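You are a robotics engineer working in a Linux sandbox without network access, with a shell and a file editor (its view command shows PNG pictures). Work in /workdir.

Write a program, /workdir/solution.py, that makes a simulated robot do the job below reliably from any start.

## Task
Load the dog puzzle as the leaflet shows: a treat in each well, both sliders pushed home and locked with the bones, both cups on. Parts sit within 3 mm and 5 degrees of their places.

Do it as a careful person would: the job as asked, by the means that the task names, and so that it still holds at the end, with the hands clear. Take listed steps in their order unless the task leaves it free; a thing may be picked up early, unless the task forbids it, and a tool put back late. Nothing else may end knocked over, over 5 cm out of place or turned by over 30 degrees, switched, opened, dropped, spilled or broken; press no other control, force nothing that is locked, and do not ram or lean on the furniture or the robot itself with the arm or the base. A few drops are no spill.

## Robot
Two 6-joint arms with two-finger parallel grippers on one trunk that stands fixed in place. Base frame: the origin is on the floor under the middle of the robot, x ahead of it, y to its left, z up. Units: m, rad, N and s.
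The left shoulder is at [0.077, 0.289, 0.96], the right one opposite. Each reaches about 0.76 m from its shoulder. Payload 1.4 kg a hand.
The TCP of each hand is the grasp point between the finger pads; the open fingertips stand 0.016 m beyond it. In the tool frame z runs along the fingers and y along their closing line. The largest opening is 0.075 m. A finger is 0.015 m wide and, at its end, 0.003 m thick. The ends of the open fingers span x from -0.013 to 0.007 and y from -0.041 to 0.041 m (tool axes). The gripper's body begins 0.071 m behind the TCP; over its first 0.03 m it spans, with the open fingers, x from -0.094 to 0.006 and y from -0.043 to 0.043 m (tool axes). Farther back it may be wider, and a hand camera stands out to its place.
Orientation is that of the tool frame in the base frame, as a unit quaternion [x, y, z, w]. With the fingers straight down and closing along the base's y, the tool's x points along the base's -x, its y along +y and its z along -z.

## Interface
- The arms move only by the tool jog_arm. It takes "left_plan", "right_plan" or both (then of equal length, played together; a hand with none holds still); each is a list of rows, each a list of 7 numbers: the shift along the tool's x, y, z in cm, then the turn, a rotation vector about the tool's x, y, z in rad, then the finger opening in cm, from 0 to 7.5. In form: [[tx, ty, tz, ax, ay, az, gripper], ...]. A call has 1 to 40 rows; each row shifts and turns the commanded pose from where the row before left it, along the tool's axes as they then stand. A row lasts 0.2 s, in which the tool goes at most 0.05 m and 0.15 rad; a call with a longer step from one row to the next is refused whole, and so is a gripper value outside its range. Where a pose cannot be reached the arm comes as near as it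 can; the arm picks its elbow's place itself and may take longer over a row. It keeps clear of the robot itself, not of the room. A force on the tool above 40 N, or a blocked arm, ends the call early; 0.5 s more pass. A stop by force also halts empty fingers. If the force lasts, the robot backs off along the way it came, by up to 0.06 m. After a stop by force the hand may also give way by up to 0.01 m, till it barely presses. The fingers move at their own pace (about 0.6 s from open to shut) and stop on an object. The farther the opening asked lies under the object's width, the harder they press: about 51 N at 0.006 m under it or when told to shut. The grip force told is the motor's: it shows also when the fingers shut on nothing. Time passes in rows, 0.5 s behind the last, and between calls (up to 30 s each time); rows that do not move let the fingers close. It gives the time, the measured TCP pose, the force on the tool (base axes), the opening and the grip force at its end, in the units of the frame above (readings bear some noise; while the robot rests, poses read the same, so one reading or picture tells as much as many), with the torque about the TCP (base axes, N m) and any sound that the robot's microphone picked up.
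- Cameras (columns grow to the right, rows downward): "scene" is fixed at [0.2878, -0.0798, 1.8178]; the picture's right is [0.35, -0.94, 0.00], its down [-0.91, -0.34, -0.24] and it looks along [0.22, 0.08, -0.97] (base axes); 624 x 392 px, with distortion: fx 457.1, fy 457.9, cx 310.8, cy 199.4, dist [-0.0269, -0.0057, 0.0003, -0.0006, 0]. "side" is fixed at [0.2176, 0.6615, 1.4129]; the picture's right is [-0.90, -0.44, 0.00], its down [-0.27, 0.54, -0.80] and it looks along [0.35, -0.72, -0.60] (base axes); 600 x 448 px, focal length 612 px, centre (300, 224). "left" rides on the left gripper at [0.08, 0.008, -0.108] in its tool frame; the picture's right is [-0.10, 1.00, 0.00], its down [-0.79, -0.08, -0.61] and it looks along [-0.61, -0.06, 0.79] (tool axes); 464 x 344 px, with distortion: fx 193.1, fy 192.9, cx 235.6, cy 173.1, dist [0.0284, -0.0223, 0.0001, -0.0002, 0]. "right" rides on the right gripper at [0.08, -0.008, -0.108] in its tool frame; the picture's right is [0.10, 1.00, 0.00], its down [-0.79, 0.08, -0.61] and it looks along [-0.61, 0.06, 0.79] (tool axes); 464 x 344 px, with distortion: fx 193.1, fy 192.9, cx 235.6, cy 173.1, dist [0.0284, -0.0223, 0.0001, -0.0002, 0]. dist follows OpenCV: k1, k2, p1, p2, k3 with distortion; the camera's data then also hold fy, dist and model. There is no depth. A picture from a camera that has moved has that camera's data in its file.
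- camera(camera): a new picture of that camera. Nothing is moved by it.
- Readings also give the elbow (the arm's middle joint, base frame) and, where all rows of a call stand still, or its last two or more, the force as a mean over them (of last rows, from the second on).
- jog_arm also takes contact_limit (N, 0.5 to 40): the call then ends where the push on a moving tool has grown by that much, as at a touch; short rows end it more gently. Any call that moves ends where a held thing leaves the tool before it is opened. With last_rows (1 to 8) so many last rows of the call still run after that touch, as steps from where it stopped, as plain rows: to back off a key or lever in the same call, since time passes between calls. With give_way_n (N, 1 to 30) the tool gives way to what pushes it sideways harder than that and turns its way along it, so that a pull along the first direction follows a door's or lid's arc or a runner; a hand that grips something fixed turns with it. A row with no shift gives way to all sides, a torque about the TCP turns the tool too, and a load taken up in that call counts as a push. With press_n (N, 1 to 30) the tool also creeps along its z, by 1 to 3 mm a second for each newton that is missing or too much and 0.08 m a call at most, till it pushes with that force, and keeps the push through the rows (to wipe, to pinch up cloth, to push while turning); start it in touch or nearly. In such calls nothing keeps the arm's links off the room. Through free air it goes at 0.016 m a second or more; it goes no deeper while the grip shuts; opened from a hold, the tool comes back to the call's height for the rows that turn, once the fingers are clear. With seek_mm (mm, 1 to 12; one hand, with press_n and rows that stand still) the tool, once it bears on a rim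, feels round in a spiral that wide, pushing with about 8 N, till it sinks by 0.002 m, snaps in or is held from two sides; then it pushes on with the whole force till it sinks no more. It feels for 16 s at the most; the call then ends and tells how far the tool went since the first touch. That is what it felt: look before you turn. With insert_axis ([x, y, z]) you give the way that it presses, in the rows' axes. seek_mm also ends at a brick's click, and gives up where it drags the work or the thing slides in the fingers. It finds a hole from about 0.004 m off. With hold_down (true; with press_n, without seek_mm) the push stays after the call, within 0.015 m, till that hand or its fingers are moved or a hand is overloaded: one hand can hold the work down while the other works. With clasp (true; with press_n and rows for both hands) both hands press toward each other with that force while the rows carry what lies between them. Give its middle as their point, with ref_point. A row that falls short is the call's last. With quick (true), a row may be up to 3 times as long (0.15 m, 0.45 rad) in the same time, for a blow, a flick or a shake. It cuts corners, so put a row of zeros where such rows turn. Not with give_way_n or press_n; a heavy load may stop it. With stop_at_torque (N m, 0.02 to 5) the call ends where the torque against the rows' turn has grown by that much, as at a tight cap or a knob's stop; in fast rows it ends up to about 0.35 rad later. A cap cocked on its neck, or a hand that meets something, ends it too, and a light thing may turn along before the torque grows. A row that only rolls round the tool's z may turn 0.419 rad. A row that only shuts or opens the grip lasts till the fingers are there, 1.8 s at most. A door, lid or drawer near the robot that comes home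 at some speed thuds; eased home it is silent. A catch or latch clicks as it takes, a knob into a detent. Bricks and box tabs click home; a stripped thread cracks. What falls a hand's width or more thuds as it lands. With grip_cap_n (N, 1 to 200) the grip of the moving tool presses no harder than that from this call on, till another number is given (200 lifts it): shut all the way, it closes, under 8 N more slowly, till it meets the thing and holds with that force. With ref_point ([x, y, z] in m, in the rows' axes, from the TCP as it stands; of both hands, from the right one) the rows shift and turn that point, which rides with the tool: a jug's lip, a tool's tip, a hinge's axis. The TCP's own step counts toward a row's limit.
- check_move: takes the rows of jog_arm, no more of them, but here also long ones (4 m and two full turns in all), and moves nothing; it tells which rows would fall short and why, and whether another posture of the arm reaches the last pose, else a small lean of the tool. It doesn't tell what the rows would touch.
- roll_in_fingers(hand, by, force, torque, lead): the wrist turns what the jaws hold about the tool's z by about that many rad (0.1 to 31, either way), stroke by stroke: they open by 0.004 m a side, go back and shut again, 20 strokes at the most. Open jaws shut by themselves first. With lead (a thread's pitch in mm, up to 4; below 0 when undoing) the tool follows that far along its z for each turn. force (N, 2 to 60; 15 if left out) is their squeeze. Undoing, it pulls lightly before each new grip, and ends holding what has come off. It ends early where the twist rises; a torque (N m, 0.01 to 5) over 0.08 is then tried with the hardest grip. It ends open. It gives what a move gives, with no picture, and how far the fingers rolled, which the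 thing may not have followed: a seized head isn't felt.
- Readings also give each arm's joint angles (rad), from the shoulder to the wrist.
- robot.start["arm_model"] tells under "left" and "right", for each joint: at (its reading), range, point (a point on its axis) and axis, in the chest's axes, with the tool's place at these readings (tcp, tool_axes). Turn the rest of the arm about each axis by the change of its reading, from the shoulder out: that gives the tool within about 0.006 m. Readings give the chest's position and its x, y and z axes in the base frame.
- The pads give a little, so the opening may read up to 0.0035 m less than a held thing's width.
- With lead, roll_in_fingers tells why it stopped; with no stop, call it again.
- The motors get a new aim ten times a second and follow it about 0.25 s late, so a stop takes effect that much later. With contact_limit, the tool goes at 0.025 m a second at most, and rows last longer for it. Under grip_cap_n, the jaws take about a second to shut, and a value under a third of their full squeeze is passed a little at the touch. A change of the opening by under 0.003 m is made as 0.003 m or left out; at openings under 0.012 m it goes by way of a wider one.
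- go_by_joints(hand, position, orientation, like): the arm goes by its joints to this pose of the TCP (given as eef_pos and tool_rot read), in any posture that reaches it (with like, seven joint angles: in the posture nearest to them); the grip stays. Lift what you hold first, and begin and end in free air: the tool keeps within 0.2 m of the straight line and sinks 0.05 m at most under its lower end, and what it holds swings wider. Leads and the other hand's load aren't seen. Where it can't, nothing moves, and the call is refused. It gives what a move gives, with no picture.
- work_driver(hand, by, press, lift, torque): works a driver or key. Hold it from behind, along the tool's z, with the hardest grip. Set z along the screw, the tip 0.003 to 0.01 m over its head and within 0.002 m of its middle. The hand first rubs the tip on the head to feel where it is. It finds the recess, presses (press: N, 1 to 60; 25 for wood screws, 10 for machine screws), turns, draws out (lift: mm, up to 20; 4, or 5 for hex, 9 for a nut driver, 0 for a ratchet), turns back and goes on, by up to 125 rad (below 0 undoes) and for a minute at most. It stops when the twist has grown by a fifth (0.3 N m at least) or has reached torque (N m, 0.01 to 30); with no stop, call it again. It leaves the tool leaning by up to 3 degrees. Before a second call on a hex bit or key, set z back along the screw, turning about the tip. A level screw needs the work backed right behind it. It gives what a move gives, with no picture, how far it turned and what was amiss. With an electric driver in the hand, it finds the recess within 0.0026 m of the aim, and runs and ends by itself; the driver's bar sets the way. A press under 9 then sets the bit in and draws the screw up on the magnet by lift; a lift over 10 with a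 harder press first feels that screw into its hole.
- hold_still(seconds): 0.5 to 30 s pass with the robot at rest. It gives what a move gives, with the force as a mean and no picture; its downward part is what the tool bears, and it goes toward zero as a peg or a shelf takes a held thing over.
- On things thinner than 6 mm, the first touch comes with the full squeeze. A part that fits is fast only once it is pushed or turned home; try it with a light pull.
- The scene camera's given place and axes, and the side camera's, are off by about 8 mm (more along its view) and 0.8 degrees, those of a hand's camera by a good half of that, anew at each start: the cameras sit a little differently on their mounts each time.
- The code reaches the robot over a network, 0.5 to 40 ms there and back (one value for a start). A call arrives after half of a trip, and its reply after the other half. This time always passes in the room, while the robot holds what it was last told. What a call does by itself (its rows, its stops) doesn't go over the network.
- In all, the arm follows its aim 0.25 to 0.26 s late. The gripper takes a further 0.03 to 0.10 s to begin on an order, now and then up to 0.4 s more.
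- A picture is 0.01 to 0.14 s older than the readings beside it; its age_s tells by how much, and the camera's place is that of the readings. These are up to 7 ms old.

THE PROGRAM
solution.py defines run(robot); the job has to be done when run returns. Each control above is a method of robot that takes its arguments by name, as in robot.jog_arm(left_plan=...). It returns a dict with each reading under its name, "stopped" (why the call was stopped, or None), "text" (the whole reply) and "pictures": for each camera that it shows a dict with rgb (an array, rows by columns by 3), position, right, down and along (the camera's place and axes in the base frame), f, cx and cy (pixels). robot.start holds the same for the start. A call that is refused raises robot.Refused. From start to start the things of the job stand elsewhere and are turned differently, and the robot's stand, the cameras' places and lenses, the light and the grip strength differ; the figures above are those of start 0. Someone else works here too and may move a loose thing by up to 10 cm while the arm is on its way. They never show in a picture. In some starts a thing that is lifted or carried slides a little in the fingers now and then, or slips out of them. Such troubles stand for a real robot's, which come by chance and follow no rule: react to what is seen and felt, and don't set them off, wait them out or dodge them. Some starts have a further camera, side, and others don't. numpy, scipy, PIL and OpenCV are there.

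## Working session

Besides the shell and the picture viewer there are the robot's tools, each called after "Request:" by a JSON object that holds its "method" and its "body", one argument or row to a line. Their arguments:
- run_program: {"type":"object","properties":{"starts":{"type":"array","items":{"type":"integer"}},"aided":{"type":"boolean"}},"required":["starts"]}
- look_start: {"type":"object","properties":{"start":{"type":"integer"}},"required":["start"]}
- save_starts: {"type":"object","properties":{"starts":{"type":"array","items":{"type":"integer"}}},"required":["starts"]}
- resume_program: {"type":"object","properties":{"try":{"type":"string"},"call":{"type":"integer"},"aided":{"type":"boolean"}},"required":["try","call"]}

Start 0 reads:
clock: 0.0
left_eef_pos: [0.321, 0.0911, 0.9687]
left_tool_rot: [0.002, 1.0, -0.005, 0.002]
left_force: [-0.2, -0.4, 0.1]
left_moment: [0.0, 0.04, -0.01]
left_opening: 0.0749
left_gripper_force: 0.0
left_joint angles: [0.599, 0.37, 0.0, 1.429, 1.333, 1.564, 0.595]
left_elbow: [0.1552, 0.235, 1.206]
right_eef_pos: [0.254, -0.4716, 1.0223]
right_tool_rot: [0.0, 1.0, -0.011, 0.001]
right_force: [0.7, 0.5, -0.8]
right_moment: [-0.01, 0.01, -0.05]
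right_opening: 0.0749
right_gripper_force: 0.0
right_joint angles: [-0.614, 0.079, 0.0, 1.574, 1.473, 1.588, -0.614]
right_elbow: [0.093, -0.3232, 1.2229]
chest position: [-0.0004, 0.0001, 0.9601]
chest axes: [[1.0, 0.0, 0.0], [0.0, 1.0, 0.0], [0.0, 0.0, 1.0]]
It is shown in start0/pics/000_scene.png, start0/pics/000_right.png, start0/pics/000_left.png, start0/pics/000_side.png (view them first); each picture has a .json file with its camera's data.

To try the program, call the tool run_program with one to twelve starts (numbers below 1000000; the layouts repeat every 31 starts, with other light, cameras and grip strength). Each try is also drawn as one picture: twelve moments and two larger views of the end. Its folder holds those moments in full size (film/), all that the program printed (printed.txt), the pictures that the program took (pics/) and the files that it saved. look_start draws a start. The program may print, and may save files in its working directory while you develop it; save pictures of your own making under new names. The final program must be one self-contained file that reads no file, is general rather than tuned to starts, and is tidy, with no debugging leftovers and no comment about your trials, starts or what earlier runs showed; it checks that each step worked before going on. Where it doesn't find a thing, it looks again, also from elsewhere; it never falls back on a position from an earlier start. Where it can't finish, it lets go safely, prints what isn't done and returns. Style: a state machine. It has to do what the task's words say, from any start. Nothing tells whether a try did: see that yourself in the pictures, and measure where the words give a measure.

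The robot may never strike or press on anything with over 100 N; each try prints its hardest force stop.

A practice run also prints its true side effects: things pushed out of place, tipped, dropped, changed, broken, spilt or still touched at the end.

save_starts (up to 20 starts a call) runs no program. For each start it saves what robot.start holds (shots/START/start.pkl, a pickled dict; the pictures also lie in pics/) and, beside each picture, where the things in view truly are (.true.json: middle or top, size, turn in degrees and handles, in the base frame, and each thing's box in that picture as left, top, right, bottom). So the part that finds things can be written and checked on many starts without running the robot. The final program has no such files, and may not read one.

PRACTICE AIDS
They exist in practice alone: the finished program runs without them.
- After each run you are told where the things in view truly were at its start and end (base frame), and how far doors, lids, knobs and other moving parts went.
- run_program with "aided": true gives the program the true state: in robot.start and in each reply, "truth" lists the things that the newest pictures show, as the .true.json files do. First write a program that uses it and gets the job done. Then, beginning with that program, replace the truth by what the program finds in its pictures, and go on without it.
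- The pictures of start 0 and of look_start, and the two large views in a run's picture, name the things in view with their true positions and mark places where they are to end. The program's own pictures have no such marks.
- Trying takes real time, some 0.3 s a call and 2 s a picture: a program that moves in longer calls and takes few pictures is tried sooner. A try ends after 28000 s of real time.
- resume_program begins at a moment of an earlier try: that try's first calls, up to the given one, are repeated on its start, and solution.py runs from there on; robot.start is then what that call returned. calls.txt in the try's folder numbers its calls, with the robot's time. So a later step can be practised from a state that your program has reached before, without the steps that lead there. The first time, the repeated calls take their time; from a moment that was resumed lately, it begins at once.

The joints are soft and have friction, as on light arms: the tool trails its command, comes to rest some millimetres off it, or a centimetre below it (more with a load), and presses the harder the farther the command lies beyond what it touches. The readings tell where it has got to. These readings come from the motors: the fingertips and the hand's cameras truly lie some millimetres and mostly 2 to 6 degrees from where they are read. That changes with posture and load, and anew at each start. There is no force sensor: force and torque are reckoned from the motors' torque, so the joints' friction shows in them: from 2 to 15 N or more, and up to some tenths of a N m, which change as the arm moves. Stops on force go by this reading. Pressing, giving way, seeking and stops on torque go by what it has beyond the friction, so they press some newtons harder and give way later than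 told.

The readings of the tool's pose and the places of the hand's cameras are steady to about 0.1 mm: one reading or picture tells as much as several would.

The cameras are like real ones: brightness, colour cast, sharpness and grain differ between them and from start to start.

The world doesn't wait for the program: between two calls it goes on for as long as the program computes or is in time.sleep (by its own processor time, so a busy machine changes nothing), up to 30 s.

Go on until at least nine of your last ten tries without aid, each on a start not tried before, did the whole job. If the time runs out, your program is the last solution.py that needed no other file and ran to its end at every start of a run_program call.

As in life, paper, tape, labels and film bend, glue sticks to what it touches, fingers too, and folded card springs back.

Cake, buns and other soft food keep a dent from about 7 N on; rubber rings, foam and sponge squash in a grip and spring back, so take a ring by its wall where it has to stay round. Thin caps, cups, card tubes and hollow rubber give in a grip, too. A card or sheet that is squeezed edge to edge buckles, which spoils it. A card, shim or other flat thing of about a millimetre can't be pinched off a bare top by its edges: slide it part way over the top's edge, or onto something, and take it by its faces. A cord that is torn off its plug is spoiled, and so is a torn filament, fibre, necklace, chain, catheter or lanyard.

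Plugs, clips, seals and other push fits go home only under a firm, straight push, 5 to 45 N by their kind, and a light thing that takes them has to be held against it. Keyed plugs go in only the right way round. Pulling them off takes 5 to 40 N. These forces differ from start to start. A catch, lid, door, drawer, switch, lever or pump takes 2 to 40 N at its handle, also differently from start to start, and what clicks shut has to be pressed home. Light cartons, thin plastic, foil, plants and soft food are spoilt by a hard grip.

```bash
cd /workdir; ls -laR . | head -50; cat start0/pics/*.json; nproc; python3 -c "import cv2, scipy, numpy; print(cv2.__version__, scipy.__version__, numpy.__version__)"
```

```text
.:
total 16
drwxr-xr-x  4 agent agent 4096 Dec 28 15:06 .
drwxr-xr-x 22 root  root  4096 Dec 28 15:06 ..
drwxr-xr-x  2 agent agent 4096 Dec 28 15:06 pics
drwxr-xr-x  3 agent agent 4096 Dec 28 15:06 start0

./pics:
total 8
drwxr-xr-x 2 agent agent 4096 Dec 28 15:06 .
drwxr-xr-x 4 agent agent 4096 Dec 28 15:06 ..

./start0:
total 12
drwxr-xr-x 3 agent agent 4096 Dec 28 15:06 .
drwxr-xr-x 4 agent agent 4096 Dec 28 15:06 ..
drwxr-xr-x 2 agent agent 4096 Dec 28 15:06 pics

./start0/pics:
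total 1252
drwxr-xr-x 2 agent agent   4096 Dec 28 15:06 .
drwxr-xr-x 3 agent agent   4096 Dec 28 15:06 ..
-rw-r--r-- 1 agent agent    277 Jan  1  1970 000_left.json
-rw-r--r-- 1 agent agent 230964 Jan  1  1970 000_left.png
-rw-r--r-- 1 agent agent    275 Jan  1  1970 000_right.json
-rw-r--r-- 1 agent agent 256293 Jan  1  1970 000_right.png
-rw-r--r-- 1 agent agent    278 Jan  1  1970 000_scene.json
-rw-r--r-- 1 agent agent 384848 Jan  1  1970 000_scene.png
-rw-r--r-- 1 agent agent    199 Jan  1  1970 000_side.json
-rw-r--r-- 1 agent agent 380741 Jan  1  1970 000_side.png
{"position": [0.2394, 0.1003, 1.0753], "right": [0.1003, 0.995, -0.0094], "down": [0.7845, -0.0732, 0.6158], "along": [0.612, -0.0692, -0.7878], "f": 193.1, "cx": 235.6, "cy": 173.1, "fy": 192.9, "dist": [0.0284, -0.0223, 0.0001, -0.0002, 0], "model": "radial", "age_s": 0.034}{"position": [0.1733, -0.4768, 1.13], "right": [-0.0986, 0.9949, -0.0233], "down": [0.7849, 0.0922, 0.6127], "along": [0.6117, 0.0422, -0.79], "f": 193.1, "cx": 235.6, "cy": 173.1, "fy": 192.9, "dist": [0.0284, -0.0223, 0.0001, -0.0002, 0], "model": "radial", "age_s": 0.048}{"position": [0.2878, -0.0798, 1.8178], "right": [0.3486, -0.9373, 0.0], "down": [-0.9101, -0.3384, -0.2392], "along": [0.2242, 0.0834, -0.971], "f": 457.1, "cx": 310.8, "cy": 199.4, "fy": 457.9, "dist": [-0.0269, -0.0057, 0.0003, -0.0006, 0], "model": "radial", "age_s": 0.019}{"position": [0.2176, 0.6615, 1.4129], "right": [-0.8978, -0.4405, 0.0], "down": [-0.2662, 0.5426, -0.7967], "along": [0.3509, -0.7152, -0.6044], "f": 612.4, "cx": 300.0, "cy": 224.0, "age_s": 0.026}2
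4.12.0 1.16.1 2.3.5
```

View /workdir/start0/pics/000_scene.png

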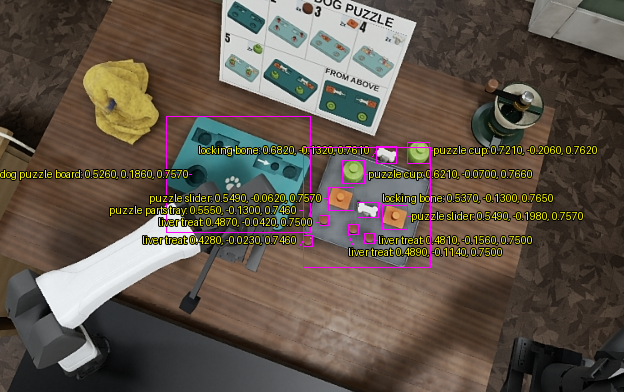

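View /workdir/start0/pics/000_right.png

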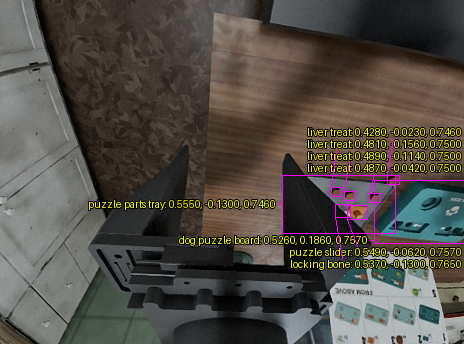

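View /workdir/start0/pics/000_left.png

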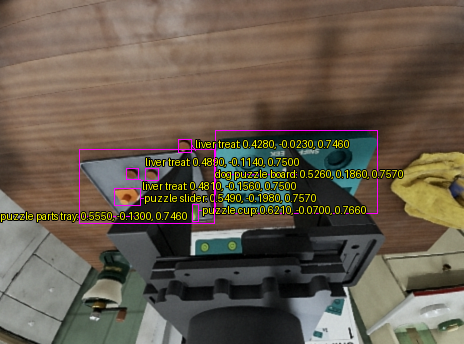

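View /workdir/start0/pics/000_side.png

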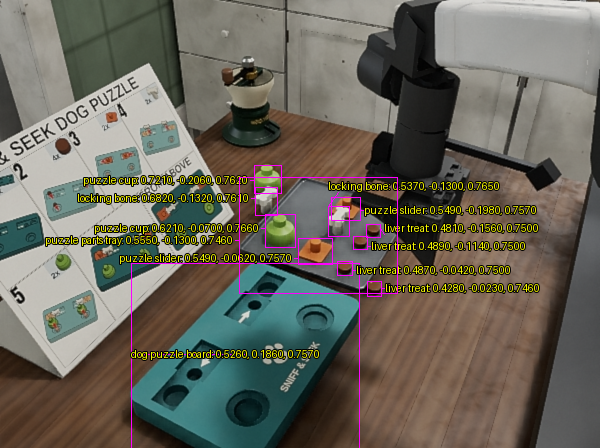

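Request:
{"method": "save_starts", "body": {
  "starts": [0,1,2,3,4,5,6,7,8,9,10,11,12,13,14,15,16,17,18,19]
}}

```text
shots/0: start.pkl, pics/000_scene.true.json, pics/000_right.true.json, pics/000_left.true.json, pics/000_side.true.json
shots/1: start.pkl, pics/000_scene.true.json, pics/000_right.true.json, pics/000_left.true.json, pics/000_side.true.json
shots/2: start.pkl, pics/000_scene.true.json, pics/000_right.true.json, pics/000_left.true.json, pics/000_side.true.json
shots/3: start.pkl, pics/000_scene.true.json, pics/000_right.true.json, pics/000_left.true.json, pics/000_side.true.json
shots/4: start.pkl, pics/000_scene.true.json, pics/000_right.true.json, pics/000_left.true.json, pics/000_side.true.json
shots/5: start.pkl, pics/000_scene.true.json, pics/000_right.true.json, pics/000_left.true.json, pics/000_side.true.json
shots/6: start.pkl, pics/000_scene.true.json, pics/000_right.true.json, pics/000_left.true.json, pics/000_side.true.json
shots/7: start.pkl, pics/000_scene.true.json, pics/000_right.true.json, pics/000_left.true.json, pics/000_side.true.json
shots/8: start.pkl, pics/000_scene.true.json, pics/000_right.true.json, pics/000_left.true.json, pics/000_side.true.json
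shots/9: start.pkl, pics/000_scene.true.json, pics/000_right.true.json, pics/000_left.true.json, pics/000_side.true.json
shots/10: start.pkl, pics/000_scene.true.json, pics/000_right.true.json, pics/000_left.true.json, pics/000_side.true.json
shots/11: start.pkl, pics/000_scene.true.json, pics/000_right.true.json, pics/000_left.true.json, pics/000_side.true.json
shots/12: start.pkl, pics/000_scene.true.json, pics/000_right.true.json, pics/000_left.true.json, pics/000_side.true.json
shots/13: start.pkl, pics/000_scene.true.json, pics/000_right.true.json, pics/000_left.true.json, pics/000_side.true.json
shots/14: start.pkl, pics/000_scene.true.json, pics/000_right.true.json, pics/000_left.true.json, pics/000_side.true.json
shots/15: start.pkl, pics/000_scene.true.json, pics/000_right.true.json, pics/000_left.true.json, pics/000_side.true.json
shots/16: start.pkl, pics/000_scene.true.json, pics/000_right.true.json, pics/000_left.true.json, pics/000_side.true.json
shots/17: start.pkl, pics/000_scene.true.json, pics/000_right.true.json, pics/000_left.true.json, pics/000_side.true.json
shots/18: start.pkl, pics/000_scene.true.json, pics/000_right.true.json, pics/000_left.true.json, pics/000_side.true.json
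shots/19: start.pkl, pics/000_scene.true.json, pics/000_right.true.json, pics/000_left.true.json, pics/000_side.true.json
```

```bash
cd /workdir; ls -R shots/0; cat shots/0/pics/000_scene.true.json; echo; python3 -c "
import pickle
d=pickle.load(open('shots/0/start.pkl','rb'))
for k,v in d.items():
    if k=='pictures':
        for c,p in v.items():
            print(c,{a:(b.shape if a=='rgb' else b) for a,b in p.items()})
    else: print(k,repr(v))
"
```

```text
shots/0:
pics
start.pkl

shots/0/pics:
000_left.json
000_left.png
000_left.true.json
000_right.json
000_right.png
000_right.true.json
000_scene.json
000_scene.png
000_scene.true.json
000_side.json
000_side.png
000_side.true.json
{"time_s": 0.0, "things": [{"name": "dog puzzle board", "centre": [0.526, 0.186, 0.757], "size": [0.296, 0.188, 0.034], "yaw": -93.0, "tilt": 0, "foot_top_z": [0.74, 0.774], "box": [166, 116, 310, 232]}, {"name": "liver treat", "centre": [0.487, -0.042, 0.75], "size": [0.023, 0.023, 0.012], "yaw": 102.0, "tilt": 0, "foot_top_z": [0.744, 0.756], "box": [319, 215, 328, 225]}, {"name": "liver treat", "centre": [0.489, -0.114, 0.75], "size": [0.023, 0.023, 0.012], "yaw": 125.0, "tilt": 0, "foot_top_z": [0.744, 0.756], "box": [348, 224, 358, 234]}, {"name": "liver treat", "centre": [0.481, -0.156, 0.75], "size": [0.023, 0.023, 0.012], "yaw": -90.0, "tilt": 0, "foot_top_z": [0.744, 0.756], "box": [364, 233, 374, 243]}, {"name": "liver treat", "centre": [0.428, -0.023, 0.746], "size": [0.023, 0.023, 0.012], "yaw": 163.0, "tilt": 0, "foot_top_z": [0.74, 0.752], "box": [303, 235, 312, 246]}, {"name": "puzzle slider", "centre": [0.549, -0.062, 0.757], "size": [0.051, 0.044, 0.026], "yaw": -90.0, "tilt": 0, "foot_top_z": [0.744, 0.77], "box": [328, 187, 353, 210]}, {"name": "puzzle cup", "centre":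 [0.621, -0.07, 0.766], "size": [0.052, 0.052, 0.045], "yaw": -90.0, "tilt": 0, "foot_top_z": [0.744, 0.789], "box": [342, 160, 364, 183]}, {"name": "locking bone", "centre": [0.537, -0.13, 0.765], "size": [0.044, 0.023, 0.042], "yaw": -90.0, "tilt": 0, "foot_top_z": [0.744, 0.786], "box": [357, 202, 378, 217]}, {"name": "puzzle slider", "centre": [0.549, -0.198, 0.757], "size": [0.051, 0.044, 0.026], "yaw": -90.0, "tilt": 0, "foot_top_z": [0.744, 0.77], "box": [382, 205, 407, 229]}, {"name": "puzzle cup", "centre": [0.721, -0.206, 0.762], "size": [0.052, 0.052, 0.045], "yaw": -168.0, "tilt": 0, "foot_top_z": [0.74, 0.785], "box": [407, 142, 429, 163]}, {"name": "locking bone", "centre": [0.682, -0.132, 0.761], "size": [0.044, 0.023, 0.042], "yaw": -96.0, "tilt": 0, "foot_top_z": [0.74, 0.782], "box": [376, 146, 396, 163]}, {"name": "puzzle parts tray", "centre": [0.555, -0.13, 0.746], "size": [0.25, 0.23, 0.012], "yaw": -90.0, "tilt": 0, "foot_top_z": [0.74, 0.752], "box": [303, 147, 430, 267]}]}
stopped None
text 'clock: 0.0\nleft_eef_pos: [0.321, 0.0911, 0.9687]\nleft_tool_rot: [0.002, 1.0, -0.005, 0.002]\nleft_force: [-0.2, -0.4, 0.1]\nleft_moment: [0.0, 0.04, -0.01]\nleft_opening: 0.0749\nleft_gripper_force: 0.0\nleft_joint angles: [0.599, 0.37, 0.0, 1.429, 1.333, 1.564, 0.595]\nleft_elbow: [0.1552, 0.235, 1.206]\nright_eef_pos: [0.254, -0.4716, 1.0223]\nright_tool_rot: [0.0, 1.0, -0.011, 0.001]\nright_force: [0.7, 0.5, -0.8]\nright_moment: [-0.01, 0.01, -0.05]\nright_opening: 0.0749\nright_gripper_force: 0.0\nright_joint angles: [-0.614, 0.079, 0.0, 1.574, 1.473, 1.588, -0.614]\nright_elbow: [0.093, -0.3232, 1.2229]\nchest position: [-0.0004, 0.0001, 0.9601]\nchest axes: [[1.0, 0.0, 0.0], [0.0, 1.0, 0.0], [0.0, 0.0, 1.0]]'
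clock 0.0
left_eef_pos [0.321, 0.0911, 0.9687]
left_tool_rot [0.002, 1.0, -0.005, 0.002]
left_force [-0.2, -0.4, 0.1]
left_moment [0.0, 0.04, -0.01]
left_opening 0.0749
left_gripper_force 0.0
left_joint angles [0.599, 0.37, 0.0, 1.429, 1.333, 1.564, 0.595]
left_elbow [0.1552, 0.235, 1.206]
right_eef_pos [0.254, -0.4716, 1.0223]
right_tool_rot [0.0, 1.0, -0.011, 0.001]
right_force [0.7, 0.5, -0.8]
right_moment [-0.01, 0.01, -0.05]
right_opening 0.0749
right_gripper_force 0.0
right_joint angles [-0.614, 0.079, 0.0, 1.574, 1.473, 1.588, -0.614]
right_elbow [0.093, -0.3232, 1.2229]
chest position [-0.0004, 0.0001, 0.9601]
chest axes [[1.0, 0.0, 0.0], [0.0, 1.0, 0.0], [0.0, 0.0, 1.0]]
scene {'position': array([ 0.2878, -0.0798,  1.8178]), 'right': array([ 0.3486, -0.9373,  0.    ]), 'down': array([-0.9101, -0.3384, -0.2392]), 'along': array([ 0.2242,  0.0834, -0.971 ]), 'f': 457.1, 'cx': 310.8, 'cy': 199.4, 'fy': 457.9, 'dist': array([-0.0269, -0.0057,  0.0003, -0.0006,  0.    ]), 'model': 'radial', 'age_s': 0.019, 'rgb': (392, 624, 3)}
right {'position': array([ 0.1733, -0.4768,  1.13  ]), 'right': array([-0.0986,  0.9949, -0.0233]), 'down': array([0.7849, 0.0922, 0.6127]), 'along': array([ 0.6117,  0.0422, -0.79  ]), 'f': 193.1, 'cx': 235.6, 'cy': 173.1, 'fy': 192.9, 'dist': array([ 0.0284, -0.0223,  0.0001, -0.0002,  0.    ]), 'model': 'radial', 'age_s': 0.048, 'rgb': (344, 464, 3)}
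left {'position': array([0.2394, 0.1003, 1.0753]), 'right': array([ 0.1003,  0.995 , -0.0094]), 'down': array([ 0.7845, -0.0732,  0.6158]), 'along': array([ 0.612 , -0.0692, -0.7878]), 'f': 193.1, 'cx': 235.6, 'cy': 173.1, 'fy': 192.9, 'dist': array([ 0.0284, -0.0223,  0.0001, -0.0002,  0.    ]), 'model': 'radial', 'age_s': 0.034, 'rgb': (344, 464, 3)}
side {'position': array([0.2176, 0.6615, 1.4129]), 'right': array([-0.8978, -0.4405,  0.    ]), 'down': array([-0.2662,  0.5426, -0.7967]), 'along': array([ 0.3509, -0.7152, -0.6044]), 'f': 612.4, 'cx': 300.0, 'cy': 224.0, 'age_s': 0.026, 'rgb': (448, 600, 3)}
arm_model {'left': {'at': [0.59812, 0.37036, 0.00017, 1.4289, 1.3343, 1.56382, 0.59481], 'range': [[-2.58309, 3.01942], [-1.53589, 2.05949], [0.0, 0.0], [0.03491, 3.05433], [-1.53589, 1.53589], [0.03491, 3.10669], [-2.05949, 2.05949]], 'point': [[0.06, 0.3, -0.0409], [0.0765, 0.2887, 0.0], [0.0765, 0.2887, 0.0], [0.1555, 0.2349, 0.2461], [0.3639, 0.0929, 0.2491], [0.3971, 0.0703, 0.1754], [0.3645, 0.0922, 0.1398]], 'axis': [[0.0, 0.0, -1.0], [0.5631, 0.8264, 0.0], [0.0, 0.0, 0.0], [0.5631, 0.8264, 0.0], [0.5631, 0.8264, 0.0], [0.8264, -0.5631, 0.0081], [-0.0027, 0.0104, 0.9999]], 'slides': [False, False, False, False, False, False, False], 'tcp': [0.3209, 0.091, 0.0086], 'tool_axes': [[-1.0, 0.0033, -0.0028], [0.0033, 0.9999, -0.0104], [0.0027, -0.0104, -0.9999]]}, 'right': {'at': [-0.61401, 0.07889, 0.0, 1.57376, 1.47358, 1.58842, -0.61488], 'range': [[-2.58309, 3.01942], [-1.53589, 2.05949], [0.0, 0.0], [0.03491, 3.05433], [-1.53589, 1.53589], [0.03491, 3.10669], [-2.05949, 2.05949]], 'point': [[0.06, -0.3, -0.0409], [0.0764, -0.3115, 0.0], [0.0764, -0.3115, 0.0], [0.0934, -0.3235, 0.2632], [0.297, -0.467, 0.3029], [0.3302, -0.4904, 0.2295], [0.298, -0.4685, 0.1936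]], 'axis': [[0.0, 0.0, 1.0], [0.5761, 0.8174, 0.0], [0.0, 0.0, 0.0], [0.5761, 0.8174, 0.0], [0.5761, 0.8174, 0.0], [-0.8173, 0.5761, -0.0152], [0.0022, -0.0232, -0.9997]], 'slides': [False, False, False, False, False, False, False], 'tcp': [0.2542, -0.4716, 0.0626], 'tool_axes': [[-1.0, -0.0008, -0.0022], [-0.0007, 0.9997, -0.0232], [0.0022, -0.0232, -0.9997]]}}
```

Request:
{"method": "save_starts", "body": {
  "starts": [20,21,22,23,24,25,26,27,28,29,30]
}}

```text
shots/20: start.pkl, pics/000_scene.true.json, pics/000_right.true.json, pics/000_left.true.json, pics/000_side.true.json
shots/21: start.pkl, pics/000_scene.true.json, pics/000_right.true.json, pics/000_left.true.json, pics/000_side.true.json
shots/22: start.pkl, pics/000_scene.true.json, pics/000_right.true.json, pics/000_left.true.json, pics/000_side.true.json
shots/23: start.pkl, pics/000_scene.true.json, pics/000_right.true.json, pics/000_left.true.json, pics/000_side.true.json
shots/24: start.pkl, pics/000_scene.true.json, pics/000_right.true.json, pics/000_left.true.json, pics/000_side.true.json
shots/25: start.pkl, pics/000_scene.true.json, pics/000_right.true.json, pics/000_left.true.json, pics/000_side.true.json
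shots/26: start.pkl, pics/000_scene.true.json, pics/000_right.true.json, pics/000_left.true.json, pics/000_side.true.json
shots/27: start.pkl, pics/000_scene.true.json, pics/000_right.true.json, pics/000_left.true.json, pics/000_side.true.json
shots/28: start.pkl, pics/000_scene.true.json, pics/000_right.true.json, pics/000_left.true.json, pics/000_side.true.json
shots/29: start.pkl, pics/000_scene.true.json, pics/000_right.true.json, pics/000_left.true.json, pics/000_side.true.json
shots/30: start.pkl, pics/000_scene.true.json, pics/000_right.true.json, pics/000_left.true.json, pics/000_side.true.json
```

```bash
cd /workdir; mkdir -p v; python3 -c "
import cv2
for n in ['scene','side']:
    im=cv2.imread(f'shots/0/pics/000_{n}.png')
    cv2.imwrite(f'v/{n}0.png',cv2.resize(im,None,fx=2.5,fy=2.5,interpolation=cv2.INTER_CUBIC))
import numpy as np
for n in ['scene','side']:
  for k in range(3):
    ims=[cv2.imread(f'shots/{i}/pics/000_{n}.png') for i in range(1+k*9,10+k*9)]
    for j,im in enumerate(ims): cv2.putText(im,str(1+k*9+j),(5,25),0,0.9,(0,255,255),2)
    h=max(i.shape[0] for i in ims); w=max(i.shape[1] for i in ims)
    ims=[np.pad(i,((0,h-i.shape[0]),(0,w-i.shape[1]),(0,0))) for i in ims]
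    cv2.imwrite(f'v/{n}_m{k}.png',np.vstack([np.hstack(ims[r*3:r*3+3]) for r in range(3)]))
"
```

```text
(no output)
```

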